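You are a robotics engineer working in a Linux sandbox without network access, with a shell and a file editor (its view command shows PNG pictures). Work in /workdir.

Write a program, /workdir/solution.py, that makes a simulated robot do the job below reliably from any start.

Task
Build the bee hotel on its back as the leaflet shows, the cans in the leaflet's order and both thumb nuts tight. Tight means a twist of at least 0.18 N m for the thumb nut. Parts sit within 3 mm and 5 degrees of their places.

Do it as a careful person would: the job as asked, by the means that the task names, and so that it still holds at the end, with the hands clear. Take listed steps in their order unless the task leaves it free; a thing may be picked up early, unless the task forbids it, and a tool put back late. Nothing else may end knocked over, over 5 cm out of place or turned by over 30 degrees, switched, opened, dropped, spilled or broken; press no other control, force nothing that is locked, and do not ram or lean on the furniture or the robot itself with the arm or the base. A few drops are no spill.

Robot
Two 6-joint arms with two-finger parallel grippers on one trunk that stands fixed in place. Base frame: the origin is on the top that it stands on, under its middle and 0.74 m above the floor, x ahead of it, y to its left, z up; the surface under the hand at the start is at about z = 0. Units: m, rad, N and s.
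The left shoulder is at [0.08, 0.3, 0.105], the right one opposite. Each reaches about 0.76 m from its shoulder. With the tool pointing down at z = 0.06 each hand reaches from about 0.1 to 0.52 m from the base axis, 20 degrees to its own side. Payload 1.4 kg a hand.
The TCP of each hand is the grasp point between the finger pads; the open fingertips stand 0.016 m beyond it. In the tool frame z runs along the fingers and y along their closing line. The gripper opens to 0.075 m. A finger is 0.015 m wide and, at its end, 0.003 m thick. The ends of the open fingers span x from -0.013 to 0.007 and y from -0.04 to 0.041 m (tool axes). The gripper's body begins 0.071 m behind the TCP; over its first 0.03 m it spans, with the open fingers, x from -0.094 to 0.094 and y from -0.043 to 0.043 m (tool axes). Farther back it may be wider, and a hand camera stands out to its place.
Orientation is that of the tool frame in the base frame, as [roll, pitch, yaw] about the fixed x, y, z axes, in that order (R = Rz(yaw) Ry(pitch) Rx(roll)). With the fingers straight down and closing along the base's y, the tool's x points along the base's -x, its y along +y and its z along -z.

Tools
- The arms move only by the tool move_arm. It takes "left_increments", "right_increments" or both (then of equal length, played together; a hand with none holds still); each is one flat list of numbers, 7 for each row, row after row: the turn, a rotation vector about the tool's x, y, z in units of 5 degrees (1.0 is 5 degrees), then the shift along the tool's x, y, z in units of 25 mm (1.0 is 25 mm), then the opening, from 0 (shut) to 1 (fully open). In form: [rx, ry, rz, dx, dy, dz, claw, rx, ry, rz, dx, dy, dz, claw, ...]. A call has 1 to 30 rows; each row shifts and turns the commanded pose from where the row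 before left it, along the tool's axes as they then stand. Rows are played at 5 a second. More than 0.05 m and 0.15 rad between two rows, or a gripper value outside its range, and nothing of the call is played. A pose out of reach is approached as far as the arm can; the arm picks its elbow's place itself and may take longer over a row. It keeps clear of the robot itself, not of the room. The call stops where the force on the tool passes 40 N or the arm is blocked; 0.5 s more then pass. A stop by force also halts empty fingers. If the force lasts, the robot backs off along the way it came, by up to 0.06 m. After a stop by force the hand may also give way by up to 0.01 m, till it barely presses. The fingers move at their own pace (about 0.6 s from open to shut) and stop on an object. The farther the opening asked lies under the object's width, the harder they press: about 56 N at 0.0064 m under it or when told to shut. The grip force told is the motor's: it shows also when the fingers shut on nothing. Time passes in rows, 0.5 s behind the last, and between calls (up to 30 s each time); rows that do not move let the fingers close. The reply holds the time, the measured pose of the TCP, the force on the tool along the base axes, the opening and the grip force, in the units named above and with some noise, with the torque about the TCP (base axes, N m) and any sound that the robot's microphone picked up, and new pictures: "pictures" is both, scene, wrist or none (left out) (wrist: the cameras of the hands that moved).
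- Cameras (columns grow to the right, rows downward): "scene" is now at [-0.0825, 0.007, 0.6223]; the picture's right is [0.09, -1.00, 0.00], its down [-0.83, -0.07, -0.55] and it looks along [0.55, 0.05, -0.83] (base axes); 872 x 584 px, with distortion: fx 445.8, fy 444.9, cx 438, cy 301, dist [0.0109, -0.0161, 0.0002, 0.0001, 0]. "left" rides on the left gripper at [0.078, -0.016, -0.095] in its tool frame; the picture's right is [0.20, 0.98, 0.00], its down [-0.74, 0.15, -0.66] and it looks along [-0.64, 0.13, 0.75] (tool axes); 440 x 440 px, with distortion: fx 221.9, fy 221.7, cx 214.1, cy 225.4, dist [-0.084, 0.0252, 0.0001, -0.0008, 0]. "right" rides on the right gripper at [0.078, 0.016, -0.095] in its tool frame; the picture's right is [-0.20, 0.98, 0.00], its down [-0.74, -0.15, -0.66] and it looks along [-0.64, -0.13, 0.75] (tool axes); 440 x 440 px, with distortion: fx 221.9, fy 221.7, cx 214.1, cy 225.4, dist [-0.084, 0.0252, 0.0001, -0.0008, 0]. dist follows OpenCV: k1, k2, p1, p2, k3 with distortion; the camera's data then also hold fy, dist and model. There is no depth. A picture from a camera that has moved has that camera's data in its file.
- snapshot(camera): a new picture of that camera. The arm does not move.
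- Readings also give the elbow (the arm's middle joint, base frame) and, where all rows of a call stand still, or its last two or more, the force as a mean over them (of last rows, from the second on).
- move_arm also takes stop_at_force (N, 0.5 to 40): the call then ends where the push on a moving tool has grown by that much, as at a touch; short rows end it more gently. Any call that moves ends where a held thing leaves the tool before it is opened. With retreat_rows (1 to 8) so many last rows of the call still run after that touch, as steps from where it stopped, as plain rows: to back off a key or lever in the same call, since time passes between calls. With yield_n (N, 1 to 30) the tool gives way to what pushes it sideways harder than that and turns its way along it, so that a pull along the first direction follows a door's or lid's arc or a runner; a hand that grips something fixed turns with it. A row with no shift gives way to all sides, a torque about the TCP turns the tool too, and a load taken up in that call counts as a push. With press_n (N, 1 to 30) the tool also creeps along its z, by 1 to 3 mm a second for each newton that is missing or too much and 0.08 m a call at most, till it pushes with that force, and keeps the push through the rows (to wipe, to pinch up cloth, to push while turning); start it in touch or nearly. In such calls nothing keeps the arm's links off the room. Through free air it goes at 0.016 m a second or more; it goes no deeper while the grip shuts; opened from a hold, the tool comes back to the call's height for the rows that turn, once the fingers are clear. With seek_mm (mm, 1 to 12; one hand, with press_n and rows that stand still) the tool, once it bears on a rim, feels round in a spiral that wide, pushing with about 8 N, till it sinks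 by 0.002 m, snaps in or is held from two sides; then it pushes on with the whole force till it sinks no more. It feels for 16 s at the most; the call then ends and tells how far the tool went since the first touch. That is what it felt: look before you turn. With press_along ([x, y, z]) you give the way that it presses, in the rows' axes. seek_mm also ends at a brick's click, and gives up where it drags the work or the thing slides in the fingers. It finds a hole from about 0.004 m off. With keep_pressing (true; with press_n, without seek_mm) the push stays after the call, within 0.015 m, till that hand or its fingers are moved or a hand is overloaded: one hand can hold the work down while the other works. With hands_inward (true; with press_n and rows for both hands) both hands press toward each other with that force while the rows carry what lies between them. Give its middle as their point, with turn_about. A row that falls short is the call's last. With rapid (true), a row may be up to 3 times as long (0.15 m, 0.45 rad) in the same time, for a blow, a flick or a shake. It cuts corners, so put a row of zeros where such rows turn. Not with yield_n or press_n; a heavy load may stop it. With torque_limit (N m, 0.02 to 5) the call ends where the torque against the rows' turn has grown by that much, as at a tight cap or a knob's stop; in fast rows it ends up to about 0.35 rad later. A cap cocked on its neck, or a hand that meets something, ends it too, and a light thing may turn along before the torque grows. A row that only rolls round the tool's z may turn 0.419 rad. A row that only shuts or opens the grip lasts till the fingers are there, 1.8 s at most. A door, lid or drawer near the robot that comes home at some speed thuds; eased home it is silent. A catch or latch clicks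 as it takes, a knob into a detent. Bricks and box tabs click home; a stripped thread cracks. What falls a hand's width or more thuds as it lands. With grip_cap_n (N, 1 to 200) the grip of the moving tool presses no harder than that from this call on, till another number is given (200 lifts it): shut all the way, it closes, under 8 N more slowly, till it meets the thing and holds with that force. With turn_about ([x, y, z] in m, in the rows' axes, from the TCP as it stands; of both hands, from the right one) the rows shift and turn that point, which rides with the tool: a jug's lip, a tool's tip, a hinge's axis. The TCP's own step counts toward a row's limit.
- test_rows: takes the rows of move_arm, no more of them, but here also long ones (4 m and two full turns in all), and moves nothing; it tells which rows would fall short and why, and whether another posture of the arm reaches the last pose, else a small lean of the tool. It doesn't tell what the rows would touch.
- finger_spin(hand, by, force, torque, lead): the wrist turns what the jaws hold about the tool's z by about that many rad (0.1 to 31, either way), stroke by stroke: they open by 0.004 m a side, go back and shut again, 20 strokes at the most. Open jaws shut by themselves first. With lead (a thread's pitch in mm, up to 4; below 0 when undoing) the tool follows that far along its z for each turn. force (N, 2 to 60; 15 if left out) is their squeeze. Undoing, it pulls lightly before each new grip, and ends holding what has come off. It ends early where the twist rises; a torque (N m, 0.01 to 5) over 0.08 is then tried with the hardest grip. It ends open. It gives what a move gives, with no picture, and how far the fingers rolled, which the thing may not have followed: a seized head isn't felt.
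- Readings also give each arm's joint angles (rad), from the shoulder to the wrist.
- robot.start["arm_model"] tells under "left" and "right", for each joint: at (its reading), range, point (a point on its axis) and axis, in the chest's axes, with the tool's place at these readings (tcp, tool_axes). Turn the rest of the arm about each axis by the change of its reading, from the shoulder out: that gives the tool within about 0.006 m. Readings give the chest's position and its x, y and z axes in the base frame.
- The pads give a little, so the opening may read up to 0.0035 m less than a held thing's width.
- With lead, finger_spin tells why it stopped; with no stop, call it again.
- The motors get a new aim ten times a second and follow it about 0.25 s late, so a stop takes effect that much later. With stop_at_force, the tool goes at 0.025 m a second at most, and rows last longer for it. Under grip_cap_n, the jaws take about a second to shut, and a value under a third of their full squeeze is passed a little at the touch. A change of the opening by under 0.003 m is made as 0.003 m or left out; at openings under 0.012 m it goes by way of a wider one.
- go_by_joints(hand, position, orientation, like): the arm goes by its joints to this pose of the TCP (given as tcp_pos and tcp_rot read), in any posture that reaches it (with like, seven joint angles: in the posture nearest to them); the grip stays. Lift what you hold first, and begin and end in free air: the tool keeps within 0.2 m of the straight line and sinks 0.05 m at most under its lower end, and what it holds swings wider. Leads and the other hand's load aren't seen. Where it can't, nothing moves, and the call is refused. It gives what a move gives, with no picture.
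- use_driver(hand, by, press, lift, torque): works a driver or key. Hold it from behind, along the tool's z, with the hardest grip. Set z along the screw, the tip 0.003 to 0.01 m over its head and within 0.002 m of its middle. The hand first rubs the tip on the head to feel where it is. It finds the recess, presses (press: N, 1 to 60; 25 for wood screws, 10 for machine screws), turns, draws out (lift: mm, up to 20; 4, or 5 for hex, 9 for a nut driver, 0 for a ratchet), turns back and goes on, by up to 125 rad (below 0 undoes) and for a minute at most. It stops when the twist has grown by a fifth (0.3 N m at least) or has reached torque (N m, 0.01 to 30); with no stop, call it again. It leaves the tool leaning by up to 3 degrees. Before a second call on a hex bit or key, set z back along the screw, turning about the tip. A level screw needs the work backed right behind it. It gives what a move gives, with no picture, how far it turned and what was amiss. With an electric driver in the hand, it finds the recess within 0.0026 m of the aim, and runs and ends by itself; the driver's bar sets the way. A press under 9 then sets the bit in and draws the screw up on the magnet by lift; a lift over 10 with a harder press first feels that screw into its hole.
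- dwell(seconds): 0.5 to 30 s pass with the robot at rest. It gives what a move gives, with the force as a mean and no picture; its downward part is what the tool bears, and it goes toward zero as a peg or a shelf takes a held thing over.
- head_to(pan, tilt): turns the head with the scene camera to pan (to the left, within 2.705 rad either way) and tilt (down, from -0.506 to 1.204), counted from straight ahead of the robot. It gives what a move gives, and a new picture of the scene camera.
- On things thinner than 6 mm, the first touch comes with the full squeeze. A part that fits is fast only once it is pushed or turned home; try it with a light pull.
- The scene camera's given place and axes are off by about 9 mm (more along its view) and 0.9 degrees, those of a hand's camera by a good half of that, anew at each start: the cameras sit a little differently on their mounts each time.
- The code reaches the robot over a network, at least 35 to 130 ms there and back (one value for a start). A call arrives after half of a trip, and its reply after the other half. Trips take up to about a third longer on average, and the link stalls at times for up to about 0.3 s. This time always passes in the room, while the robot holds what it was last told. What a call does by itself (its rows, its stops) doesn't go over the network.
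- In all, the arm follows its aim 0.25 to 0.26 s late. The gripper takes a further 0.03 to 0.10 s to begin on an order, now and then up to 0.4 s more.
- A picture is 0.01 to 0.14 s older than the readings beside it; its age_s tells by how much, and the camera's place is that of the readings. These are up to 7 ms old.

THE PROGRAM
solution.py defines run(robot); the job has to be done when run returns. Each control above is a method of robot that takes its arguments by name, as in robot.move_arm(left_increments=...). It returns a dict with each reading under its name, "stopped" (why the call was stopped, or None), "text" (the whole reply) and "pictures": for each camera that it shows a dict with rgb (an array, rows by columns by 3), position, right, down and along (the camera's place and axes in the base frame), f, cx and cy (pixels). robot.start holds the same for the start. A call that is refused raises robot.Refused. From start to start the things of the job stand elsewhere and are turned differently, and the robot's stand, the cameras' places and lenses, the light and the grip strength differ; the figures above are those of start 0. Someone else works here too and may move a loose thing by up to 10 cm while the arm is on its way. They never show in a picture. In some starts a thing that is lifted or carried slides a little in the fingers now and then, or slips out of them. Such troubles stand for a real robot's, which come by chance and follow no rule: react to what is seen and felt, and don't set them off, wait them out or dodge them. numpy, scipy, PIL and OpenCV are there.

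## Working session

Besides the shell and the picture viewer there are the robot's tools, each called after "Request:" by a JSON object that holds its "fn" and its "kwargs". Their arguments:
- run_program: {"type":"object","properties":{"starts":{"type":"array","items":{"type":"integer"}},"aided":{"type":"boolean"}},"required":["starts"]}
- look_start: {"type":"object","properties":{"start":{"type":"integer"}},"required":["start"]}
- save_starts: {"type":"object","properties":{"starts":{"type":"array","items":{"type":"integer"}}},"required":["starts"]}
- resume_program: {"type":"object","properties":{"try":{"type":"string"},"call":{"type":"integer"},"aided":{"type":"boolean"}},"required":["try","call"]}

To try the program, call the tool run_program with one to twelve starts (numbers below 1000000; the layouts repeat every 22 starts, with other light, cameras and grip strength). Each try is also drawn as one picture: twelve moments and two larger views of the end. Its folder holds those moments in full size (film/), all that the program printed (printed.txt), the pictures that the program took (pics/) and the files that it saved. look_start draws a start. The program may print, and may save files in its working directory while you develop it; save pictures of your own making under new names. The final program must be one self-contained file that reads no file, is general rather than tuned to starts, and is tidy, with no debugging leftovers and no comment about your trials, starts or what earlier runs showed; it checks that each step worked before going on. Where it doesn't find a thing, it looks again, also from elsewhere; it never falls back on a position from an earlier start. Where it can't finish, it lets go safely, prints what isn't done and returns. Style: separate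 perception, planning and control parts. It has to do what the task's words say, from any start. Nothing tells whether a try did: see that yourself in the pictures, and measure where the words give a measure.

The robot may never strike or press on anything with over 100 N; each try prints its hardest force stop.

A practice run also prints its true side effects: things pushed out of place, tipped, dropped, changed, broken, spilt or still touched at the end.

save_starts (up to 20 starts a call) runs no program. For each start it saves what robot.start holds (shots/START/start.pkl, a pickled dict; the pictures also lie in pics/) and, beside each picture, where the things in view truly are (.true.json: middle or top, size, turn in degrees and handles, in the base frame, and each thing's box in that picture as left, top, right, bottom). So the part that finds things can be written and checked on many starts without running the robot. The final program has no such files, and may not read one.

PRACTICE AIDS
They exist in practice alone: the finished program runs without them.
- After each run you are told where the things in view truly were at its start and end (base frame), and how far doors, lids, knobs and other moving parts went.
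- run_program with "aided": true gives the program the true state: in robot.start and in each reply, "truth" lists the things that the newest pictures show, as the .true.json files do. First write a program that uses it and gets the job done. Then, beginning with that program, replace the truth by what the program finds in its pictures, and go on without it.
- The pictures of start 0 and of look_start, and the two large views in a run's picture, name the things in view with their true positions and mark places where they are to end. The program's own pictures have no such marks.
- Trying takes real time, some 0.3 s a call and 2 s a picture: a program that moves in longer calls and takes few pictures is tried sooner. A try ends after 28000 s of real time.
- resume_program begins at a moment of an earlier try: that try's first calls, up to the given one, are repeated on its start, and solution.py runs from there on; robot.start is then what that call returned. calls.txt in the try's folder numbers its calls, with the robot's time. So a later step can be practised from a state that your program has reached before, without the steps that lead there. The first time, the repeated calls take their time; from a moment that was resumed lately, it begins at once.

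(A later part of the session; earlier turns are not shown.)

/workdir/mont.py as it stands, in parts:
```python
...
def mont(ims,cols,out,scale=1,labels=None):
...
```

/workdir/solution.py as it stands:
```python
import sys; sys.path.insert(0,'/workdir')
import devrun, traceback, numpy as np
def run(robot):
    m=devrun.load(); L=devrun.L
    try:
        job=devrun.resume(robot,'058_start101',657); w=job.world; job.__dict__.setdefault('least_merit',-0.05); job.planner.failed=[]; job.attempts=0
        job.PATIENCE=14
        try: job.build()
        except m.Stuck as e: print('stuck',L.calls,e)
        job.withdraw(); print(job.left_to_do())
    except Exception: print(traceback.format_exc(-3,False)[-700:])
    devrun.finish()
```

```bash
cd /workdir; grep -A9 " rake " runs/059_start101/log.txt | grep "rake\|short by\|settle\|refused" | sed 's/call move_arm.*row 1: //; s/"}.*//' | cut -c1-150 | head -70
```

```text
 658    0.0 rake left (64.2 -13.8 31.4 y165.0 l144.0) [26.69  0.    0.  ] -0.85
 662 1209.6 refused it found no way there; nothing moved
 663 1210.5   the arm would meet the robot's body; short by 0.014 m and 0.0 rad)
 663 1210.5     settle 3.32 10.17
 664 1211.3   the arm would meet the robot's body; short by 0.009 m and 0.017 rad)
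 681 1269.1 rake left (64.3 -9.4 31.4 y-165.0 l144.0) [26.67  0.    0.  ] 6.67
 685 1290.4 refused it found no way there; nothing moved
 686 1291.3   the arm would meet the robot's body; short by 0.016 m and 0.0 rad)
 686 1291.3     settle 3.52 9.72
 687 1292.1   the arm would meet the robot's body; short by 0.007 m and 0.017 rad)
 705 1352.2 rake left (66.0 -9.2 31.8 y15.0 l132.0) [25.34 10.5   0.  ] 7.90
 709 1373.5 refused it found no way there; nothing moved
 710 1374.5   the arm would meet the robot's body; short by 0.009 m and 0.0 rad)
 710 1374.5     settle 2.08 6.26
 711 1375.3   the arm would meet the robot's body; short by 0.008 m and 0.0 rad)
 728 1431.1 rake left (64.2 -13.8 31.4 y165.0 l144.0) [26.69  0.    0.  ] 22.63
 732 1451.7 refused it found no way there; nothing moved
 733 1452.7   the arm would meet the robot's body; short by 0.014 m and 0.0 rad)
 733 1452.7     settle 1.87 9.35
 734 1453.5   the arm would meet the robot's body; short by 0.008 m and 0.017 rad)
 751 1512.2 rake left (64.2 -8.9 31.4 y-165.0 l144.0) [26.68  0.    0.  ] 27.08
 755 1533.4 refused it found no way there; nothing moved
 756 1534.4   the arm would meet the robot's body; short by 0.016 m and 0.0 rad)
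 756 1534.4     settle 3.54 9.09
 757 1535.2   the arm would meet the robot's body; short by 0.008 m and 0.017 rad)
 775 1595.2 rake right (64.2 -14.5 31.4 y165.0 l144.0) [26.68  0.    0.  ] 16.65
 779 1615.9 refused it found no way there; nothing moved
 780 1616.9   the arm would meet the robot's body; short by 0.016 m and 0.0 rad)
 780 1616.9     settle 3.75 17.65
 781 1617.7   the arm would meet the robot's body; short by 0.008 m and 0.017 rad)
 801 1688.5 rake left (66.3 -6.3 31.8 y15.0 l132.0) [ 19.65 -19.65   0.  ] 28.72
 805 1709.3 refused it found no way there; nothing moved
 806 1710.4   the arm would meet the robot's body; short by 0.014 m and 0.0 rad)
 806 1710.4     settle 2.42 9.69
 807 1711.2   the arm would meet the robot's body; short by 0.007 m and 0.0 rad)
 824 1765.8 rake right (64.6 -11.3 31.4 y180.0 l144.0) [26.68  0.    0.  ] 28.57
 827 1787.0   call move_arm {'right_increments': 9} {'right hand out of reach, approached as far as the arm can': "row 9 (row 9: the arm would meet th
 828 1787.0 refused it found no way there; nothing moved
 829 1788.0   the arm would meet the robot's body; short by 0.028 m and 0.017 rad)
 829 1788.0     settle 0.14 21.20
 830 1788.8   the arm would meet the robot's body; short by 0.008 m and 0.017 rad)
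 850 1859.5 rake left (58.3 -7.0 56.0 y-150.0 l144.0) [31.68  0.    0.  ] 40.74
 855 1880.6     settle 0.92 -0.65
 856 1882.0   call move_arm {'left_increments': 4} {'left hand out of reach, approached as far as the arm can': "row 4 (row 4: the arm would meet the 
 874 1942.7 rake right (64.2 -14.3 31.4 y165.0 l144.0) [26.69  0.    0.  ] 40.73
 877 1963.0   call move_arm {'right_increments': 8} {'right hand out of reach, approached as far as the arm can': "row 8 (row 8: the arm would meet th
 878 1963.0 refused it found no way there; nothing moved
 879 1964.0   the arm would meet the robot's body; short by 0.027 m and 0.0 rad)
 879 1964.0     settle 1.72 22.01
 880 1964.8   the arm would meet the robot's body; short by 0.008 m and 0.017 rad)
 900 2036.1 rake left (64.3 -13.8 31.4 y165.0 l144.0) [26.69  0.    0.  ] 43.82
 904 2057.3 refused it found no way there; nothing moved
 905 2058.2   the arm would meet the robot's body; short by 0.013 m and 0.017 rad)
 905 2058.2     settle 2.24 8.21
 906 2059.0   the arm would meet the robot's body; short by 0.009 m and 0.017 rad)
 923 2117.6 rake right (59.5 -18.0 54.5 y-15.0 l132.0) [32.02 13.26  0.  ] 38.73
 928 2139.7     settle 0.18 -0.86
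 929 2140.8   call move_arm {'right_increments': 4} {'right hand out of reach, approached as far as the arm can': "row 2 (row 2: the arm would meet th
 949 2212.4 rake left (64.3 -12.1 31.9 y-0.0 l145.0) [26.7  0.   0. ] 42.63
 953 2233.7 refused it found no way there; nothing moved
 954 2234.8   the arm would meet the robot's body; short by 0.016 m and 0.017 rad)
 954 2234.8     settle 2.49 10.80
 955 2235.6   the arm would meet the robot's body; short by 0.008 m and 0.0 rad)
 972 2290.2 rake left (59.3 2.9 54.5 y30.0 l132.0) [ 25.56 -25.56   0.  ] 46.25
 977 2311.5     settle 0.98 0.40
 978 2312.7   call move_arm {'left_increments': 4} {'left hand out of reach, approached as far as the arm can': "row 3 (row 3: the arm would meet the 
```

```bash
cd /workdir; cp -r src bak/src_ctx16b; python3 build.py dev; cat build.py; df -h /workdir | tail -1
```

```text
7 lines
"python3 build.py final|dev : writes solution.py"
import sys,glob,re
src=''.join(open(f).read() for f in sorted(glob.glob('/workdir/src/*.py')))
if sys.argv[1]=='final':
    out=''.join(l for l in src.splitlines(True) if not l.rstrip().endswith('#dev'))
    assert 'note(' not in out
else:
    out='''import sys; sys.path.insert(0,'/workdir')
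import devrun, traceback
def run(robot):
    m=devrun.load()
    try: m.run(robot)
    except Exception: print(traceback.format_exc(-3,False)[-700:])
    devrun.finish()
'''
open('/workdir/solution.py','w').write(out); print(len(out.splitlines()),'lines')
/dev/vda        252G   20G   62G  24% /
```

Request:
{"fn": "run_program", "kwargs": {"starts": [108,109,110,111,112,113,114,115]}}

```text
start 108: the program ran to its end; ended at 1344 s after 916 calls; force stops 0; side effects: none; picture: runs/060_start108/film.png
truly, at the start (base frame, m): bee hotel frame middle [0.254, 0.148, 0.039], turned -83.0 degrees; divider board middle [0.437, 0.351, 0.031], turned -100.0 degrees; divider board middle [0.488, 0.342, 0.031], turned -100.0 degrees; cane block middle [0.353, 0.383, 0.031], turned 87.0 degrees; bamboo cane middle [0.323, -0.07, 0.042], turned -85.0 degrees; bamboo cane middle [0.365, -0.066, 0.042], turned -85.0 degrees; bamboo cane middle [0.327, -0.114, 0.042], turned -85.0 degrees; bamboo cane middle [0.369, -0.11, 0.042], turned -85.0 degrees; bamboo cane middle [0.331, -0.158, 0.042], turned -85.0 degrees; bamboo cane middle [0.373, -0.154, 0.042], turned -85.0 degrees; bamboo cane middle [0.334, -0.201, 0.042], turned -85.0 degrees; bamboo cane middle [0.376, -0.198, 0.042], turned -85.0 degrees; nesting can middle [0.444, 0.175, 0.036], turned 147.0 degrees; nesting can middle [0.231, 0.45, 0.036], turned 107.0 degrees; nesting can middle [0.336, 0.577, 0.036], turned -164.0 degrees; drilled log middle [0.352, -0.322, 0.027], turned -159.0 degrees
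truly, at the end (base frame, m): bee hotel frame middle [0.255, 0.148, 0.039], turned -84.0 degrees; divider board middle [0.266, 0.149, 0.033], turned 96.0 degrees; divider board middle [0.201, 0.142, 0.033], turned -84.0 degrees; cane block middle [0.233, 0.146, 0.041], turned -84.0 degrees; bamboo cane middle [0.214, 0.206, 0.068], turned -54.0 degrees; bamboo cane middle [0.239, 0.21, 0.068], turned -54.0 degrees; bamboo cane middle [0.217, 0.165, 0.068], turned -84.0 degrees; bamboo cane middle [0.245, 0.168, 0.068], turned -69.0 degrees; bamboo cane middle [0.227, 0.081, 0.068], turned -69.0 degrees; bamboo cane middle [0.253, 0.085, 0.068], turned -38.0 degrees; bamboo cane middle [0.249, 0.127, 0.068], turned -39.0 degrees; bamboo cane middle [0.222, 0.124, 0.068], turned -39.0 degrees; nesting can middle [0.162, 0.193, 0.046], turned 168.0 degrees; nesting can middle [0.17, 0.139, 0.046], turned 9.0 degrees; nesting can middle [0.175, 0.084, 0.046], turned 22.0 degrees; drilled log middle [0.3, 0.153, 0.053], turned -45.0 degrees
The leaflet's cans, from left to right: blue, yellow, red.
Trying again: the fingers do not get down beside the roof.
A thumb nut is tight: the wrist has felt 0.46 N m.
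A thumb nut is tight: the wrist has felt 0.49 N m.
The bee hotel is built, and both thumb nuts are tight.
calls 916 clock 1344.2 real 1483 cpu 60

start 109: the program ran to its end; ended at 1398 s after 1026 calls; force stops 0; side effects: none; picture: runs/060_start109/film.png
truly, at the start (base frame, m): bee hotel frame middle [0.378, -0.104, 0.039], turned -95.0 degrees; divider board middle [0.442, 0.124, 0.031], turned -90.0 degrees; divider board middle [0.494, 0.124, 0.031], turned -90.0 degrees; cane block middle [0.353, 0.139, 0.031], turned -97.0 degrees; bamboo cane middle [0.286, -0.326, 0.042], turned -78.0 degrees; bamboo cane middle [0.327, -0.317, 0.042], turned -78.0 degrees; bamboo cane middle [0.295, -0.369, 0.042], turned -78.0 degrees; bamboo cane middle [0.337, -0.36, 0.042], turned -78.0 degrees; bamboo cane middle [0.305, -0.412, 0.042], turned -78.0 degrees; bamboo cane middle [0.346, -0.403, 0.042], turned -78.0 degrees; bamboo cane middle [0.314, -0.455, 0.042], turned -78.0 degrees; bamboo cane middle [0.355, -0.446, 0.042], turned -78.0 degrees; nesting can middle [0.202, 0.1, 0.036], turned -164.0 degrees; nesting can middle [0.264, 0.259, 0.036], turned -7.0 degrees; nesting can middle [0.453, 0.332, 0.036], turned -65.0 degrees; drilled log middle [0.138, -0.476, 0.027], turned -133.0 degrees
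truly, at the end (base frame, m): bee hotel frame middle [0.379, -0.105, 0.039], turned -96.0 degrees; divider board middle [0.325, -0.099, 0.033], turned -95.0 degrees; cane block middle [0.358, -0.102, 0.041], turned -95.0 degrees; bamboo cane middle [0.342, -0.121, 0.068], turned -50.0 degrees; bamboo cane middle [0.376, -0.04, 0.068], turned -35.0 degrees; bamboo cane middle [0.369, -0.124, 0.068], turned -35.0 degrees; bamboo cane middle [0.365, -0.166, 0.068], turned -36.0 degrees; bamboo cane middle [0.347, -0.079, 0.068], turned -18.0 degrees; bamboo cane middle [0.35, -0.038, 0.068], turned -48.0 degrees; bamboo cane middle [0.373, -0.082, 0.068], turned -20.0 degrees; bamboo cane middle [0.338, -0.164, 0.068], turned -21.0 degrees; nesting can middle [0.297, -0.04, 0.046], turned 177.0 degrees; nesting can middle [0.294, -0.095, 0.046], turned -57.0 degrees; nesting can middle [0.288, -0.152, 0.046], turned -161.0 degrees; drilled log middle [0.425, -0.11, 0.053], turned -62.0 degrees; drilled cork middle [0.418, -0.054, 0.049], turned 66.0 degrees
The leaflet's cans, from left to right: blue, yellow, red.
A thumb nut is tight: the wrist has felt 0.45 N m.
A thumb nut is tight: the wrist has felt 0.61 N m.
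The bee hotel is built, and both thumb nuts are tight.
calls 1025 clock 1397.7 real 1574 cpu 89

start 110: the program ran to its end; ended at 1335 s after 978 calls; force stops 0; side effects: none; picture: runs/060_start110/film.png
truly, at the start (base frame, m): bee hotel frame middle [0.332, 0.076, 0.039], turned -87.0 degrees; divider board middle [0.389, 0.34, 0.031], turned -90.0 degrees; divider board middle [0.441, 0.341, 0.031], turned -90.0 degrees; cane block middle [0.31, 0.295, 0.031], turned -90.0 degrees; bamboo cane middle [0.191, -0.091, 0.042], turned -89.0 degrees; bamboo cane middle [0.233, -0.09, 0.042], turned -89.0 degrees; bamboo cane middle [0.192, -0.135, 0.042], turned -89.0 degrees; bamboo cane middle [0.234, -0.134, 0.042], turned -89.0 degrees; bamboo cane middle [0.193, -0.179, 0.042], turned -89.0 degrees; bamboo cane middle [0.235, -0.178, 0.042], turned -89.0 degrees; bamboo cane middle [0.194, -0.223, 0.042], turned -89.0 degrees; bamboo cane middle [0.236, -0.222, 0.042], turned -89.0 degrees; nesting can middle [0.069, 0.152, 0.036], turned -130.0 degrees; nesting can middle [0.213, 0.244, 0.036], turned -119.0 degrees; nesting can middle [0.14, 0.389, 0.036], turned -132.0 degrees; drilled log middle [0.19, -0.369, 0.027], turned -117.0 degrees
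truly, at the end (base frame, m): bee hotel frame middle [0.333, 0.076, 0.039], turned -88.0 degrees; divider board middle [0.278, 0.073, 0.033], turned -88.0 degrees; divider board middle [0.344, 0.076, 0.033], turned 92.0 degrees; cane block middle [0.311, 0.075, 0.041], turned -88.0 degrees; bamboo cane middle [0.324, 0.096, 0.068], turned -58.0 degrees; bamboo cane middle [0.322, 0.138, 0.068], turned -58.0 degrees; bamboo cane middle [0.295, 0.138, 0.068], turned -43.0 degrees; bamboo cane middle [0.296, 0.095, 0.068], turned -58.0 degrees; bamboo cane middle [0.326, 0.013, 0.068], turned -73.0 degrees; bamboo cane middle [0.298, 0.053, 0.068], turned -88.0 degrees; bamboo cane middle [0.3, 0.011, 0.068], turned -43.0 degrees; bamboo cane middle [0.325, 0.055, 0.068], turned -58.0 degrees; nesting can middle [0.244, 0.126, 0.046], turned 157.0 degrees; nesting can middle [0.247, 0.073, 0.046], turned 167.0 degrees; nesting can middle [0.248, 0.017, 0.046], turned 155.0 degrees; drilled log middle [0.379, 0.077, 0.053], turned -159.0 degrees
The leaflet's cans, from left to right: blue, yellow, red.
Trying again: the fingers do not get down beside the divider.
A thumb nut is tight: the wrist has felt 0.45 N m.
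A thumb nut is tight: the wrist has felt 0.46 N m.
The bee hotel is built, and both thumb nuts are tight.
calls 978 clock 1335.0 real 1512 cpu 75

start 111: the program ran to its end; ended at 1313 s after 1017 calls; force stops 0; side effects: none; picture: runs/060_start111/film.png
truly, at the start (base frame, m): bee hotel frame middle [0.384, 0.003, 0.039], turned -90.0 degrees; divider board middle [0.439, 0.261, 0.031], turned -77.0 degrees; divider board middle [0.49, 0.272, 0.031], turned -77.0 degrees; cane block middle [0.337, 0.219, 0.031], turned 111.0 degrees; bamboo cane middle [0.303, -0.155, 0.042], turned -96.0 degrees; bamboo cane middle [0.345, -0.159, 0.042], turned -96.0 degrees; bamboo cane middle [0.299, -0.199, 0.042], turned -96.0 degrees; bamboo cane middle [0.34, -0.203, 0.042], turned -96.0 degrees; bamboo cane middle [0.294, -0.242, 0.042], turned -96.0 degrees; bamboo cane middle [0.336, -0.247, 0.042], turned -96.0 degrees; bamboo cane middle [0.29, -0.286, 0.042], turned -96.0 degrees; bamboo cane middle [0.332, -0.29, 0.042], turned -96.0 degrees; nesting can middle [0.167, 0.122, 0.036], turned -86.0 degrees; nesting can middle [0.27, 0.385, 0.036], turned 106.0 degrees; nesting can middle [0.076, 0.139, 0.036], turned -121.0 degrees; drilled log middle [0.307, -0.418, 0.027], turned -72.0 degrees
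truly, at the end (base frame, m): bee hotel frame middle [0.384, 0.002, 0.039], turned -91.0 degrees; divider board middle [0.395, 0.001, 0.033], turned -91.0 degrees; divider board middle [0.329, 0.002, 0.033], turned -91.0 degrees; cane block middle [0.361, 0.002, 0.041], turned 89.0 degrees; bamboo cane middle [0.347, -0.019, 0.068], turned -92.0 degrees; bamboo cane middle [0.375, 0.023, 0.068], turned -76.0 degrees; bamboo cane middle [0.35, 0.066, 0.068], turned -91.0 degrees; bamboo cane middle [0.373, -0.061, 0.068], turned -77.0 degrees; bamboo cane middle [0.348, 0.024, 0.068], turned -76.0 degrees; bamboo cane middle [0.376, 0.065, 0.068], turned -61.0 degrees; bamboo cane middle [0.374, -0.019, 0.068], turned -31.0 degrees; bamboo cane middle [0.346, -0.061, 0.068], turned -76.0 degrees; nesting can middle [0.297, 0.059, 0.046], turned -179.0 degrees; nesting can middle [0.297, 0.003, 0.046], turned 16.0 degrees; nesting can middle [0.296, -0.054, 0.046], turned 177.0 degrees; drilled log middle [0.43, 0.001, 0.053], turned -101.0 degrees
The leaflet's cans, from left to right: blue, yellow, red.
Trying again: the log has moved.
A thumb nut is tight: the wrist has felt 0.48 N m.
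A thumb nut is tight: the wrist has felt 0.49 N m.
The bee hotel is built, and both thumb nuts are tight.
calls 1017 clock 1313.2 real 1476 cpu 67

start 112: the program ran to its end; ended at 1291 s after 939 calls; force stops 0; side effects: none; picture: runs/060_start112/film.png
truly, at the start (base frame, m): bee hotel frame middle [0.366, 0.11, 0.039], turned -94.0 degrees; divider board middle [0.436, 0.325, 0.031], turned -91.0 degrees; divider board middle [0.488, 0.324, 0.031], turned -91.0 degrees; cane block middle [0.368, 0.334, 0.031], turned -91.0 degrees; bamboo cane middle [0.323, -0.045, 0.042], turned -108.0 degrees; bamboo cane middle [0.363, -0.058, 0.042], turned -108.0 degrees; bamboo cane middle [0.31, -0.087, 0.042], turned -108.0 degrees; bamboo cane middle [0.35, -0.099, 0.042], turned -108.0 degrees; bamboo cane middle [0.296, -0.129, 0.042], turned -108.0 degrees; bamboo cane middle [0.336, -0.141, 0.042], turned -108.0 degrees; bamboo cane middle [0.283, -0.171, 0.042], turned -108.0 degrees; bamboo cane middle [0.323, -0.183, 0.042], turned -108.0 degrees; nesting can middle [0.241, 0.351, 0.036], turned -135.0 degrees; nesting can middle [0.372, 0.497, 0.036], turned 53.0 degrees; nesting can middle [0.214, 0.524, 0.036], turned 158.0 degrees; drilled log middle [0.389, -0.308, 0.027], turned 128.0 degrees
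truly, at the end (base frame, m): bee hotel frame middle [0.365, 0.111, 0.039], turned -94.0 degrees; divider board middle [0.377, 0.109, 0.033], turned 86.0 degrees; divider board middle [0.311, 0.115, 0.033], turned 86.0 degrees; cane block middle [0.344, 0.112, 0.041], turned 86.0 degrees; bamboo cane middle [0.332, 0.135, 0.068], turned -94.0 degrees; bamboo cane middle [0.358, 0.132, 0.068], turned -64.0 degrees; bamboo cane middle [0.335, 0.176, 0.068], turned -64.0 degrees; bamboo cane middle [0.355, 0.091, 0.068], turned -94.0 degrees; bamboo cane middle [0.361, 0.174, 0.068], turned -64.0 degrees; bamboo cane middle [0.353, 0.048, 0.068], turned -94.0 degrees; bamboo cane middle [0.326, 0.05, 0.068], turned -94.0 degrees; bamboo cane middle [0.328, 0.092, 0.068], turned -79.0 degrees; nesting can middle [0.283, 0.172, 0.046], turned 161.0 degrees; nesting can middle [0.278, 0.116, 0.046], turned -41.0 degrees; nesting can middle [0.276, 0.06, 0.046], turned -86.0 degrees; drilled log middle [0.411, 0.107, 0.053], turned -101.0 degrees
The leaflet's cans, from left to right: blue, yellow, red.
A thumb nut is tight: the wrist has felt 0.48 N m.
A thumb nut is tight: the wrist has felt 0.46 N m.
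The bee hotel is built, and both thumb nuts are tight.
calls 939 clock 1291.3 real 1463 cpu 75

start 113: the program ran to its end; ended at 1400 s after 1021 calls; force stops 0; side effects: none; picture: runs/060_start113/film.png
truly, at the start (base frame, m): bee hotel frame middle [0.375, 0.11, 0.039], turned -90.0 degrees; divider board middle [0.426, 0.362, 0.031], turned -95.0 degrees; divider board middle [0.478, 0.358, 0.031], turned -95.0 degrees; cane block middle [0.317, 0.327, 0.031], turned -110.0 degrees; bamboo cane middle [0.284, -0.035, 0.042], turned -87.0 degrees; bamboo cane middle [0.326, -0.033, 0.042], turned -87.0 degrees; bamboo cane middle [0.286, -0.079, 0.042], turned -87.0 degrees; bamboo cane middle [0.328, -0.077, 0.042], turned -87.0 degrees; bamboo cane middle [0.288, -0.123, 0.042], turned -87.0 degrees; bamboo cane middle [0.33, -0.121, 0.042], turned -87.0 degrees; bamboo cane middle [0.29, -0.167, 0.042], turned -87.0 degrees; bamboo cane middle [0.332, -0.165, 0.042], turned -87.0 degrees; nesting can middle [0.144, 0.164, 0.036], turned 65.0 degrees; nesting can middle [0.176, 0.486, 0.036], turned -36.0 degrees; drilled log middle [0.205, -0.197, 0.027], turned -29.0 degrees; drilled cork middle [0.227, -0.036, 0.023], turned -86.0 degrees
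truly, at the end (base frame, m): bee hotel frame middle [0.374, 0.111, 0.039], turned -90.0 degrees; divider board middle [0.386, 0.112, 0.033], turned 90.0 degrees; divider board middle [0.32, 0.112, 0.033], turned 90.0 degrees; cane block middle [0.353, 0.112, 0.041], turned -91.0 degrees; bamboo cane middle [0.366, 0.174, 0.068], turned -62.0 degrees; bamboo cane middle [0.366, 0.091, 0.068], turned -61.0 degrees; bamboo cane middle [0.339, 0.09, 0.068], turned -31.0 degrees; bamboo cane middle [0.34, 0.175, 0.068], turned -61.0 degrees; bamboo cane middle [0.366, 0.132, 0.068], turned -60.0 degrees; bamboo cane middle [0.339, 0.133, 0.068], turned -61.0 degrees; bamboo cane middle [0.338, 0.048, 0.068], turned -60.0 degrees; bamboo cane middle [0.365, 0.048, 0.068], turned -92.0 degrees; nesting can middle [0.287, 0.168, 0.046], turned -24.0 degrees; nesting can middle [0.288, 0.112, 0.046], turned 129.0 degrees; nesting can middle [0.286, 0.056, 0.046], turned 92.0 degrees; drilled log middle [0.421, 0.112, 0.053], turned 91.0 degrees
The leaflet's cans, from left to right: blue, yellow, red.
Trying again: the block has slipped out.
Trying again: the thumb nut has moved.
A thumb nut is tight: the wrist has felt 0.48 N m.
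Trying again: the left hand was stopped: stopped in row 12 (left hand): the held thing left the tool; the commanded pose is now the measured one.
A thumb nut is tight: the wrist has felt 0.45 N m.
The bee hotel is built, and both thumb nuts are tight.
calls 1021 clock 1400.2 real 1554 cpu 102

start 114: the program ran to its end; ended at 1376 s after 1037 calls; force stops 0; side effects: none; picture: runs/060_start114/film.png
truly, at the start (base frame, m): bee hotel frame middle [0.382, 0.124, 0.039], turned -89.0 degrees; divider board middle [0.425, 0.386, 0.031], turned -90.0 degrees; divider board middle [0.477, 0.386, 0.031], turned -90.0 degrees; cane block middle [0.351, 0.374, 0.031], turned -86.0 degrees; bamboo cane middle [0.322, -0.041, 0.042], turned -102.0 degrees; bamboo cane middle [0.363, -0.049, 0.042], turned -102.0 degrees; bamboo cane middle [0.313, -0.084, 0.042], turned -102.0 degrees; bamboo cane middle [0.354, -0.092, 0.042], turned -102.0 degrees; bamboo cane middle [0.304, -0.127, 0.042], turned -102.0 degrees; bamboo cane middle [0.345, -0.136, 0.042], turned -102.0 degrees; bamboo cane middle [0.295, -0.17, 0.042], turned -102.0 degrees; bamboo cane middle [0.336, -0.179, 0.042], turned -102.0 degrees; nesting can middle [0.111, 0.145, 0.036], turned -134.0 degrees; nesting can middle [0.185, 0.242, 0.036], turned -129.0 degrees; nesting can middle [0.169, 0.397, 0.036], turned -172.0 degrees; drilled log middle [0.281, -0.36, 0.027], turned 10.0 degrees
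truly, at the end (base frame, m): bee hotel frame middle [0.381, 0.124, 0.039], turned -89.0 degrees; divider board middle [0.392, 0.125, 0.033], turned 91.0 degrees; divider board middle [0.326, 0.123, 0.033], turned 91.0 degrees; cane block middle [0.358, 0.125, 0.041], turned -89.0 degrees; bamboo cane middle [0.37, 0.146, 0.068], turned -74.0 degrees; bamboo cane middle [0.343, 0.188, 0.068], turned -74.0 degrees; bamboo cane middle [0.37, 0.188, 0.068], turned -59.0 degrees; bamboo cane middle [0.345, 0.103, 0.068], turned -44.0 degrees; bamboo cane middle [0.371, 0.104, 0.068], turned -74.0 degrees; bamboo cane middle [0.343, 0.146, 0.068], turned -73.0 degrees; bamboo cane middle [0.372, 0.061, 0.068], turned -89.0 degrees; bamboo cane middle [0.345, 0.061, 0.068], turned -89.0 degrees; nesting can middle [0.292, 0.178, 0.046], turned 151.0 degrees; nesting can middle [0.293, 0.122, 0.046], turned 172.0 degrees; nesting can middle [0.295, 0.066, 0.046], turned -21.0 degrees; drilled log middle [0.427, 0.125, 0.053], turned 146.0 degrees
The leaflet's cans, from left to right: blue, yellow, red.
Trying again: the thumb nut has slipped out.
A thumb nut is tight: the wrist has felt 0.45 N m.
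A thumb nut is tight: the wrist has felt 0.47 N m.
The bee hotel is built, and both thumb nuts are tight.
calls 1037 clock 1375.8 real 1551 cpu 85

start 115: the program ran to its end; ended at 1340 s after 954 calls; force stops 0; side effects: none; picture: runs/060_start115/film.png
truly, at the start (base frame, m): bee hotel frame middle [0.374, 0.122, 0.039], turned -90.0 degrees; divider board middle [0.418, 0.4, 0.031], turned -91.0 degrees; divider board middle [0.47, 0.399, 0.031], turned -91.0 degrees; cane block middle [0.35, 0.359, 0.031], turned -88.0 degrees; bamboo cane middle [0.265, -0.047, 0.042], turned -80.0 degrees; bamboo cane middle [0.306, -0.04, 0.042], turned -80.0 degrees; bamboo cane middle [0.273, -0.09, 0.042], turned -80.0 degrees; bamboo cane middle [0.314, -0.083, 0.042], turned -80.0 degrees; bamboo cane middle [0.28, -0.134, 0.042], turned -80.0 degrees; bamboo cane middle [0.322, -0.126, 0.042], turned -80.0 degrees; bamboo cane middle [0.288, -0.177, 0.042], turned -80.0 degrees; bamboo cane middle [0.329, -0.17, 0.042], turned -80.0 degrees; nesting can middle [0.163, 0.083, 0.036], turned 88.0 degrees; nesting can middle [0.19, 0.476, 0.036], turned -58.0 degrees; nesting can middle [0.216, 0.293, 0.036], turned 125.0 degrees; drilled log middle [0.279, -0.301, 0.027], turned -87.0 degrees
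truly, at the end (base frame, m): bee hotel frame middle [0.374, 0.123, 0.039], turned -90.0 degrees; divider board middle [0.385, 0.123, 0.033], turned 90.0 degrees; divider board middle [0.319, 0.123, 0.033], turned -90.0 degrees; cane block middle [0.352, 0.123, 0.041], turned 90.0 degrees; bamboo cane middle [0.337, 0.186, 0.068], turned -30.0 degrees; bamboo cane middle [0.365, 0.144, 0.068], turned -60.0 degrees; bamboo cane middle [0.365, 0.101, 0.068], turned -44.0 degrees; bamboo cane middle [0.366, 0.06, 0.068], turned -74.0 degrees; bamboo cane middle [0.365, 0.186, 0.068], turned -30.0 degrees; bamboo cane middle [0.338, 0.144, 0.068], turned -44.0 degrees; bamboo cane middle [0.339, 0.102, 0.068], turned -44.0 degrees; bamboo cane middle [0.338, 0.059, 0.068], turned -59.0 degrees; nesting can middle [0.287, 0.179, 0.046], turned 148.0 degrees; nesting can middle [0.288, 0.123, 0.046], turned 122.0 degrees; nesting can middle [0.287, 0.066, 0.046], turned -10.0 degrees; drilled log middle [0.421, 0.123, 0.053], turned 32.0 degrees
The leaflet's cans, from left to right: blue, yellow, red.
A thumb nut is tight: the wrist has felt 0.45 N m.
A thumb nut is tight: the wrist has felt 0.52 N m.
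The bee hotel is built, and both thumb nuts are tight.
calls 954 clock 1340.0 real 1522 cpu 72
```

```bash
cd /workdir; ls runs/060_start108 runs/060_start108/film; cat mont.py; for s in 108 110 113 114; do echo == $s; grep -B7 "SETBACK" runs/060_start$s/log.txt | grep -v " mv " | cut -c1-190; done
```

```text
runs/060_start108:
all.py
calls.txt
cp
film
film.png
log.txt
ov
pics
printed.txt
record.pkl
solution.py

runs/060_start108/film:
00_0s.png
01_65s.png
02_130s.png
03_274s.png
04_438s.png
05_554s.png
06_626s.png
07_720s.png
08_836s.png
09_1004s.png
10_1178s.png
11_1344s.png
import sys,cv2,numpy as np
def mont(ims,cols,out,scale=1,labels=None):
    r=[]
    for i,im in enumerate(ims):
        if isinstance(im,str):
            lab=im.split('/')[-1][:-4]; im=cv2.imread(im)
        else: lab=labels[i] if labels else str(i)
        if scale!=1: im=cv2.resize(im,None,fx=scale,fy=scale,interpolation=cv2.INTER_CUBIC if scale>1 else cv2.INTER_AREA)
        im=im.copy(); cv2.putText(im,lab,(4,16),0,0.55,(255,0,255),1,cv2.LINE_AA); r.append(im)
    h=max(i.shape[0] for i in r);w=max(i.shape[1] for i in r)
    r=[cv2.copyMakeBorder(i,0,h-i.shape[0],0,w-i.shape[1],0) for i in r]
    while len(r)%cols: r.append(r[0]*0)
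    cv2.imwrite(out,np.vstack([np.hstack(r[i:i+cols]) for i in range(0,len(r),cols)]))
if __name__=='__main__': mont(sys.argv[4:],int(sys.argv[2]),sys.argv[1],float(sys.argv[3]))
== 108
 579  738.8 pick roof left [True] (477.6 -95.0 -0.0 y-0.1 l0.1) pitch 18.00
 581  740.9     settle 2.63 1.57
 582  741.8     settle 2.15 -3.67
 583  742.7     settle 2.46 4.99
 583  742.7 SETBACK the fingers do not get down beside the roof
== 110
  29   71.1    see left stand 0.34 s7 n192 [0.06 0.51 -0.46 | 6.2 -4.5 1.1] loose 1
  29   71.1    see left stand 0.34 s2 n192 [0.07 0.63 -0.43 | 6.1 -4.5 1.1] loose 3
  29   71.1    see left red can 0.91 s1 n16 [-0.01 -0.03 0.00 | 0.5 -0.2 -0.2]
  29   71.1    see left divider 0.49 s0 n56 [-0.08 0.01 0.01 | 0.0 -0.1 0.0]
  29   71.1 pick divider left [False, True] (398.0 380.4 7.9 y-179.6 l0.4) pitch 0.00
  31   73.2     settle 0.13 10.02
  31   73.2 SETBACK the fingers do not get down beside the divider
== 113
 112  162.8    see left red can 0.47 s3 n75 [0.00 0.02 -0.03 | 0.2 0.4 0.1]
 112  162.8    see left cork 0.74 s0 n19 [-0.01 0.00 0.01 | 0.0 -0.1 0.0]
 112  162.8    see left block 0.81 s1 n263 [-0.13 0.01 0.19 | 0.3 -0.3 0.1]
 112  162.8 held (-0.3 0.4 63.8 y89.8 l179.9)
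 112  162.8 place block (349.1 114.5 9.5 y0.7 l0.1) clear 46.00
 112  162.8 route left 566.42 2 28
 113  164.6   call move_arm {'left_increments': 30} {'stopped': 'stopped in row 4 (left hand): the held thing left the tool; the commanded pose is now the measured one', 'stopped in row 4 (l
 113  164.6 SETBACK the block has slipped out
--
 657  798.4 route right 498.50 1 1
 659  802.8    see right thumb nut 0.03 s0 n49 [0.00 0.02 0.00 | -0.1 0.0 -0.1]
 659  802.8    see right thumb nut 0.06 s2 n49 [-0.07 0.30 -0.03 | -4.9 -3.0 -0.4] loose 1
 659  802.8    see right thumb nut 0.08 s3 n53 [-0.05 -0.17 -0.02 | 11.9 -16.5 0.5] loose 3
 659  802.8 pick thumb nut right [False] (249.7 -333.8 0.4 y-0.0 l0.0) pitch 30.00
 660  802.8    sightings right thumb nut 0.86/0.78@310,-282 0.61/0.77@311,-282 0.53/0.80@310,-282
 660  802.8   adopt thumb nut (310.9 -282.6 0.0 y0.0 l0.0) merit 0.44
 660  802.8 SETBACK the thumb nut has moved
--
 991 1360.1     settle 1.29 -0.31
 992 1360.9     settle 0.22 -0.25
 993 1362.7   call move_arm {'left_increments': 2, 'grip_cap_n': 11} {} [-0.2, -1.0, 0.9] [0.09, 0.1, 0.05] 0.0248
 993 1362.7 width 24.80
 994 1365.4   call move_arm {'left_increments': 21} {'stopped': 'stopped in row 12 (left hand): the held thing left the tool; the commanded pose is now the measured one', 'stopped in row 12 
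 995 1366.6   call move_arm {'left_increments': 2, 'grip_cap_n': 200} {} [0.4, 0.5, 0.3] [-0.02, -0.03, 0.0] 0.036
 995 1366.6 SETBACK the left hand was stopped: stopped in row 12 (left hand): the held thing left the tool; the commanded pose is now the measured one
== 114
 642  739.0    see left leaflet 0.63 s1 n29 [0.13 0.24 0.07 | 0.1 1.4 0.2]
 642  739.0    see left thumb nut 0.14 s0 n46 [0.17 0.18 -0.00 | -0.1 0.1 -0.2]
 642  739.0    see left thumb nut 0.82 s14 n52 [0.02 -0.04 0.02 | -0.9 1.4 -6.6] loose 1
 642  739.0 held (-3.0 2.7 29.7 y135.2 l144.9)
 642  739.0 place thumb nut (467.4 171.7 74.8 y1.4 l0.1) clear 2.00
 642  739.0 route left 448.18 2 25
 643  740.0   call move_arm {'left_increments': 17} {'stopped': 'stopped in row 1 (left hand): the held thing left the tool; the commanded pose is now the measured one', 'stopped in row 1 (l
 643  740.0 SETBACK the thumb nut has slipped out
```

View /workdir/runs/060_start113/film.png

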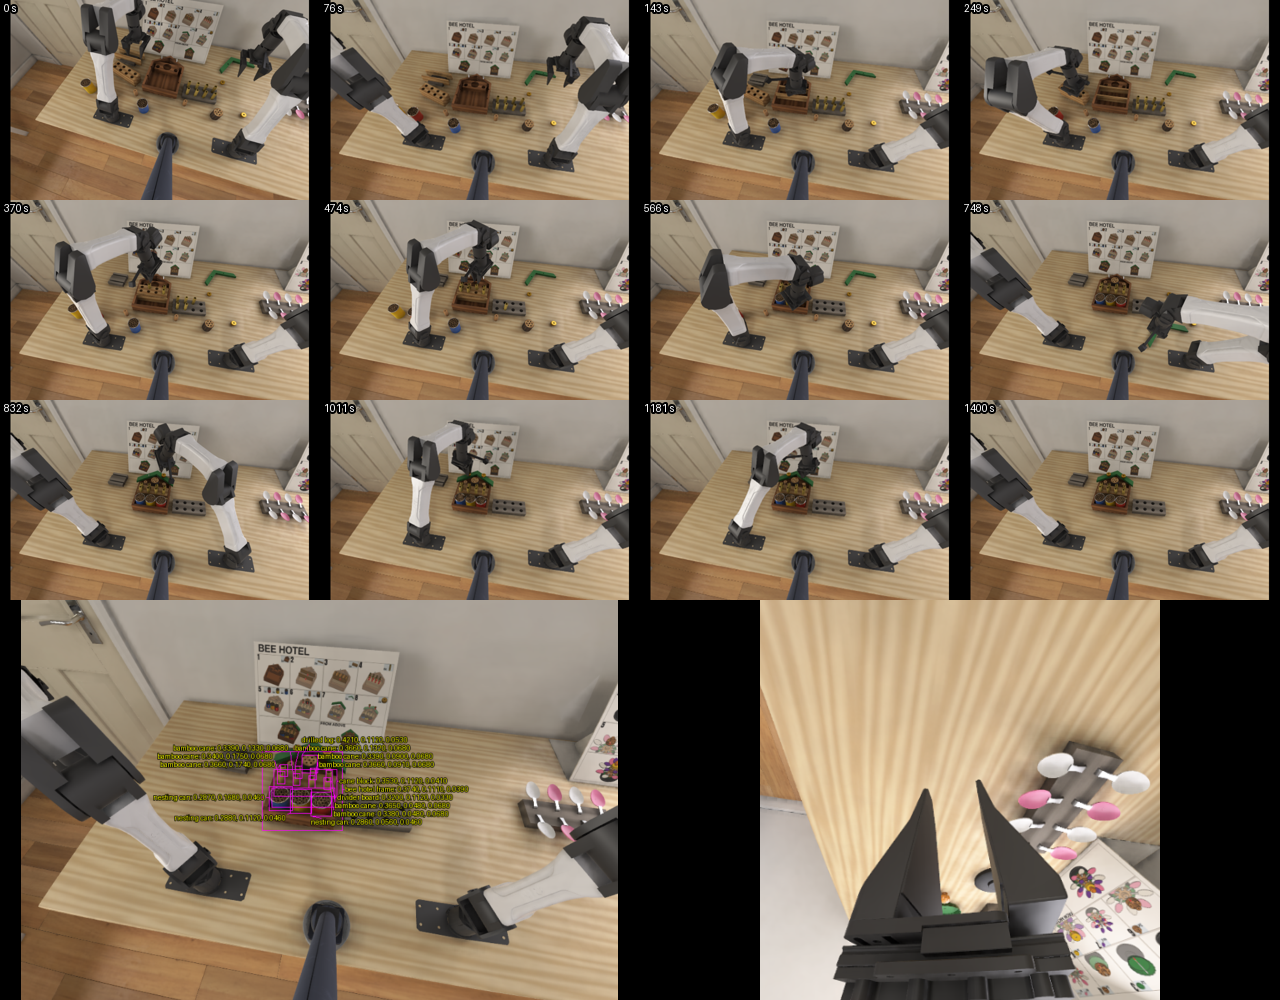

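```bash
cd /workdir; grep -n "stand\|divider\|SETBACK\|settle" runs/060_start110/log.txt | head -60 | cut -c1-170; echo; awk '$1>=574 && $1<=596' runs/060_start108/log.txt | grep -v "see " | cut -c1-230
```

```text
10:   0    0.0    sightings scene stand 0.33/0.43@362,345 0.30/0.31@434,344 0.32/0.19@430,373
38:   4   16.4    sightings scene stand 0.36/0.35@402,336 0.35/0.32@390,359 0.34/0.25@366,331
58:   6   20.5    sightings scene stand 0.39/0.25@390,345
74:   8   22.9    sightings scene stand 0.39/0.32@393,337 0.36/0.28@369,320 0.35/0.26@371,364
85:  11   32.4    sightings right stand 0.35/0.40@328,256 0.35/0.33@354,273
96:  13   35.6    sightings right stand 0.34/0.28@365,238 0.34/0.21@380,244
104:  15   40.5    sightings right stand 0.35/0.54@369,233 0.34/0.27@364,262
105:  15   40.5   adopt stand (370.0 233.4 0.0 y96.2 l0.0) merit 0.07
112:  19   55.8    see left stand 0.16 s2 n202 [0.01 0.01 -0.02 | -3.7 0.5 -0.0]
120:  21   58.7    see left stand 0.14 s1 n124 [-0.01 -0.01 0.11 | -2.4 0.6 0.1]
131:  23   62.9    see left stand 0.27 s12 n79 [0.01 -0.00 -0.78 | 9.1 1.4 -0.0]
141:  24   62.9    see scene stand 0.22 s1 n180 [0.00 0.00 -0.56 | -0.1 -0.2 -0.0]
142:  24   62.9    see scene stand 0.27 s1 n187 [-0.01 0.00 -1.56 | 0.7 1.0 0.0] loose 1
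153:  24   62.9    sightings scene stand 0.37/0.44@415,381 0.38/0.36@391,348
154:  24   62.9   adopt stand (416.0 381.5 0.0 y-179.4 l0.0) merit 0.01
155:  24   62.9 plan divider left 0.34 direct
158:  27   69.8    see left stand 0.31 s3 n229 [0.03 0.14 -0.88 | -1.0 1.4 0.4]
159:  27   69.8    see left stand 0.35 s9 n223 [-0.28 1.54 -0.72 | -10.0 0.4 1.3] loose 1
160:  27   69.8    see left stand 0.47 s7 n179 [0.05 0.72 -0.79 | -0.9 25.6 1.1] loose 3
162:  27   69.8    see left divider 0.56 s17 n51 [-0.23 -0.27 -0.48 | -8.0 0.1 -0.1]
163:  27   69.8 pick divider left [False, True] (398.1 380.3 7.9 y-179.6 l0.3) pitch 0.00
165:  28   71.1     settle 0.14 -1.43
167:  29   71.1    see left stand 0.22 s0 n205 [-0.02 -0.02 0.04 | 0.0 0.2 -0.1]
168:  29   71.1    see left stand 0.34 s7 n192 [0.06 0.51 -0.46 | 6.2 -4.5 1.1] loose 1
169:  29   71.1    see left stand 0.34 s2 n192 [0.07 0.63 -0.43 | 6.1 -4.5 1.1] loose 3
171:  29   71.1    see left divider 0.49 s0 n56 [-0.08 0.01 0.01 | 0.0 -0.1 0.0]
172:  29   71.1 pick divider left [False, True] (398.0 380.4 7.9 y-179.6 l0.4) pitch 0.00
174:  31   73.2     settle 0.13 10.02
175:  31   73.2 SETBACK the fingers do not get down beside the divider
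181:  33   74.6    see scene stand 0.25 s3 n193 [0.01 -0.00 0.48 | -0.6 -0.1 0.2]
182:  33   74.6    see scene stand 0.26 s1 n193 [0.00 0.00 1.20 | -0.8 -1.8 0.0] loose 1
192:  33   74.6    sightings scene stand 0.38/0.32@396,347 0.36/0.24@388,330
193:  33   74.6 plan divider left 1.51 direct
197:  36   83.8    see left stand 0.12 s1 n193 [-0.00 -0.01 -0.04 | -0.5 0.2 -0.0]
198:  36   83.8    see left stand 0.23 s5 n158 [0.16 -0.19 0.11 | 7.6 6.9 -0.3] loose 1
199:  36   83.8    see left stand 0.70 s11 n136 [0.11 0.24 0.19 | 7.2 38.8 0.2] loose 3
201:  36   83.8    see left divider 0.72 s0 n40 [-0.02 0.08 -0.02 | -0.0 0.0 0.0]
202:  36   83.8 pick divider left [True, True] (391.1 342.2 7.9 y-179.4 l0.3) pitch 0.00
204:  37   85.0     settle 1.93 1.25
206:  38   85.8     settle 1.72 0.35
209:  39   85.8    see left stand 0.58 s7 n181 [-0.03 0.11 -0.30 | -0.1 -0.4 0.3]
210:  39   85.8    see left stand 0.63 s1 n181 [-0.00 0.38 -0.49 | -0.0 -0.4 0.7] loose 1
211:  39   85.8    see left stand 0.63 s1 n181 [0.01 0.41 -0.50 | -0.1 -0.4 0.7] loose 3
214:  39   85.8    see left divider 0.58 s2 n60 [-0.05 0.04 -0.23 | 0.2 -0.3 0.1]
215:  39   85.8 pick divider left [True, True] (390.2 343.1 8.0 y-179.6 l0.4) pitch 0.00
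217:  41   88.0     settle 0.56 0.04
222:  44   90.3    see left stand 0.69 s1 n131 [-0.01 -0.00 -0.05 | 0.2 -0.1 0.2]
225:  44   90.3    see left divider 0.59 s3 n50 [0.89 0.20 -0.31 | -0.0 -0.1 0.2]
227:  44   90.3 place divider (278.7 75.2 9.5 y2.9 l0.1) clear 46.00
234:  46   95.5    see left divider 0.66 s1 n50 [0.17 0.01 -0.06 | 0.1 -0.0 0.0]
236:  47   96.6     settle 0.34 -1.81
242:  48   96.6    see left divider 0.65 s0 n50 [0.09 0.01 -0.05 | 0.1 -0.1 0.0]
244:  49   97.7     settle 0.39 -0.61
251:  51   98.5    see left divider 0.66 s1 n50 [0.17 0.01 0.00 | 0.0 0.2 0.0]
258:  53   99.5    see scene stand 0.77 s1 n21 [-0.00 0.01 0.00 | 0.1 0.0 -0.1]
269:  53   99.5    see scene divider 0.83 s2 n51 [0.05 0.11 0.02 | -0.3 0.4 1.1]
275:  54   99.5    see left divider 0.66 s0 n50 [0.07 0.03 0.00 | 0.1 0.1 -0.0]
277:  55  101.0     settle 0.61 0.12
284:  57  101.8    see left divider 0.72 s0 n46 [0.04 0.01 -0.01 | 0.0 0.2 0.0]
304:  67  110.0    see left divider 0.93 s1 n34 [0.18 0.15 0.24 | -0.0 -0.0 -0.9]

 574  730.2 route left 778.85 1 1
 576  736.7 pick roof left [True] (477.6 -95.0 -0.0 y-0.1 l0.1) pitch 18.00
 577  737.9      mv l d [-0.28 -1.5   7.05 -5.08 -0.12 -0.22] err [ 0.   -0.79  0.68 -0.7  -0.08  0.01] bias [ 0.   -0.43  0.27 -0.29 -0.   -0.02] F [2.9, -1.8, 1.1]
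 577  737.9     settle 1.52 -3.89
 578  738.8      mv l d [-0.1  -0.79  0.68 -0.71 -0.08  0.01] err [-0.06  0.34 -0.29  0.19 -0.02  0.06] bias [-0.   -0.37  0.24 -0.26 -0.   -0.01] F [3.7, -2.6, 0.6]
 578  738.8     settle 0.42 1.61
 579  738.8 pick roof left [True] (477.6 -95.0 -0.0 y-0.1 l0.1) pitch 18.00
 581  740.9      mv l d [-0.1   0.42 -0.27 -0.03  0.08 -0.19] err [-0.08  0.04  0.19  0.4   0.12 -0.01] bias [-0.01 -0.34  0.24 -0.18  0.01 -0.01] F [-2.0, 0.8, -0.4]
 581  740.9     settle 2.63 1.57
 582  741.8      mv l d [-0.08  0.04  0.25  0.5   0.07 -0.01] err [-0.08  0.15 -0.86  0.39 -0.01 -0.11] bias [-0.01 -0.31 -0.2  -0.11  0.01 -0.02] F [-1.6, 0.6, 0.6]
 582  741.8     settle 2.15 -3.67
 583  742.7      mv l d [-0.08  0.13 -0.92  0.38  0.04 -0.09] err [-0.07  0.01  0.99 -0.43  0.15  0.04] bias [-0.02 -0.3   0.31 -0.19  0.02 -0.01] F [-0.9, -0.2, 0.2]
 583  742.7     settle 2.46 4.99
 583  742.7 SETBACK the fingers do not get down beside the roof
 584  744.2 checkpoint
 585  744.2 plan roof right 1.87 direct
 585  744.2 route left 778.50 1 1
 587  752.4 route right 619.72 1 1
 589  758.0 pick roof right [True] (477.6 -95.0 -0.0 y-0.1 l0.1) pitch 18.00
 590  759.1      mv r d [ 0.07  0.83  2.72 -3.48  0.38 -0.13] err [ 0.05 -0.28 -0.01  0.05 -0.09  0.17] bias [ 0.01 -0.09  0.29 -0.37 -0.06  0.04] F [-0.1, -0.3, 0.1]
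 590  759.1     settle 0.81 -2.01
 591  759.1 pick roof right [True] (477.7 -95.0 -0.0 y-0.1 l0.1) pitch 18.00
 593  761.3      mv r d [ 0.06  0.36  0.15 -0.46 -0.11 -0.11] err [ 0.02 -0.03 -0.15  0.35 -0.1   0.05] bias [ 0.01 -0.08  0.27 -0.31 -0.06  0.04] F [-0.7, 0.0, 0.0]
 593  761.3     settle 0.90 -0.73
 594  762.5   call move_arm {'right_increments': 2, 'grip_cap_n': 200} {} [0.4, -0.1, 3.2] [-0.02, 0.14, -0.03] 0.0251
 594  762.5 width 25.10
 596  763.6 held (-14.4 -72.3 18.8 y-125.1 l162.0)
 596  763.6 place roof (341.9 159.0 55.1 y7.1 l0.1) clear 20.80
 596  763.6 route right 370.49 2 13
```

```bash
cd /workdir; ls runs/060_start110/ov | head -20; python3 - <<'E'
import cv2
from mont import mont
r='runs/060_start110/ov/'
import glob
f=sorted(glob.glob(r+'*'))
a=cv2.imread(r+'004_scene.jpg'); b=cv2.imread(r+'024_scene.jpg')
mont([a[100:540,300:1000],b[100:540,150:850],cv2.imread(r+'015_right.jpg')[:700,:700],cv2.imread(r+'027_left.jpg')[100:800,100:800]],2,'tmp/m.png')
E
```

```text
000_left.jpg
000_right.jpg
000_scene.jpg
004_scene.jpg
006_scene.jpg
008_scene.jpg
011_right.jpg
013_right.jpg
015_right.jpg
019_left.jpg
021_left.jpg
023_left.jpg
024_scene.jpg
027_left.jpg
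029_left.jpg
033_scene.jpg
036_left.jpg
039_left.jpg
044_left.jpg
046_left.jpg
```

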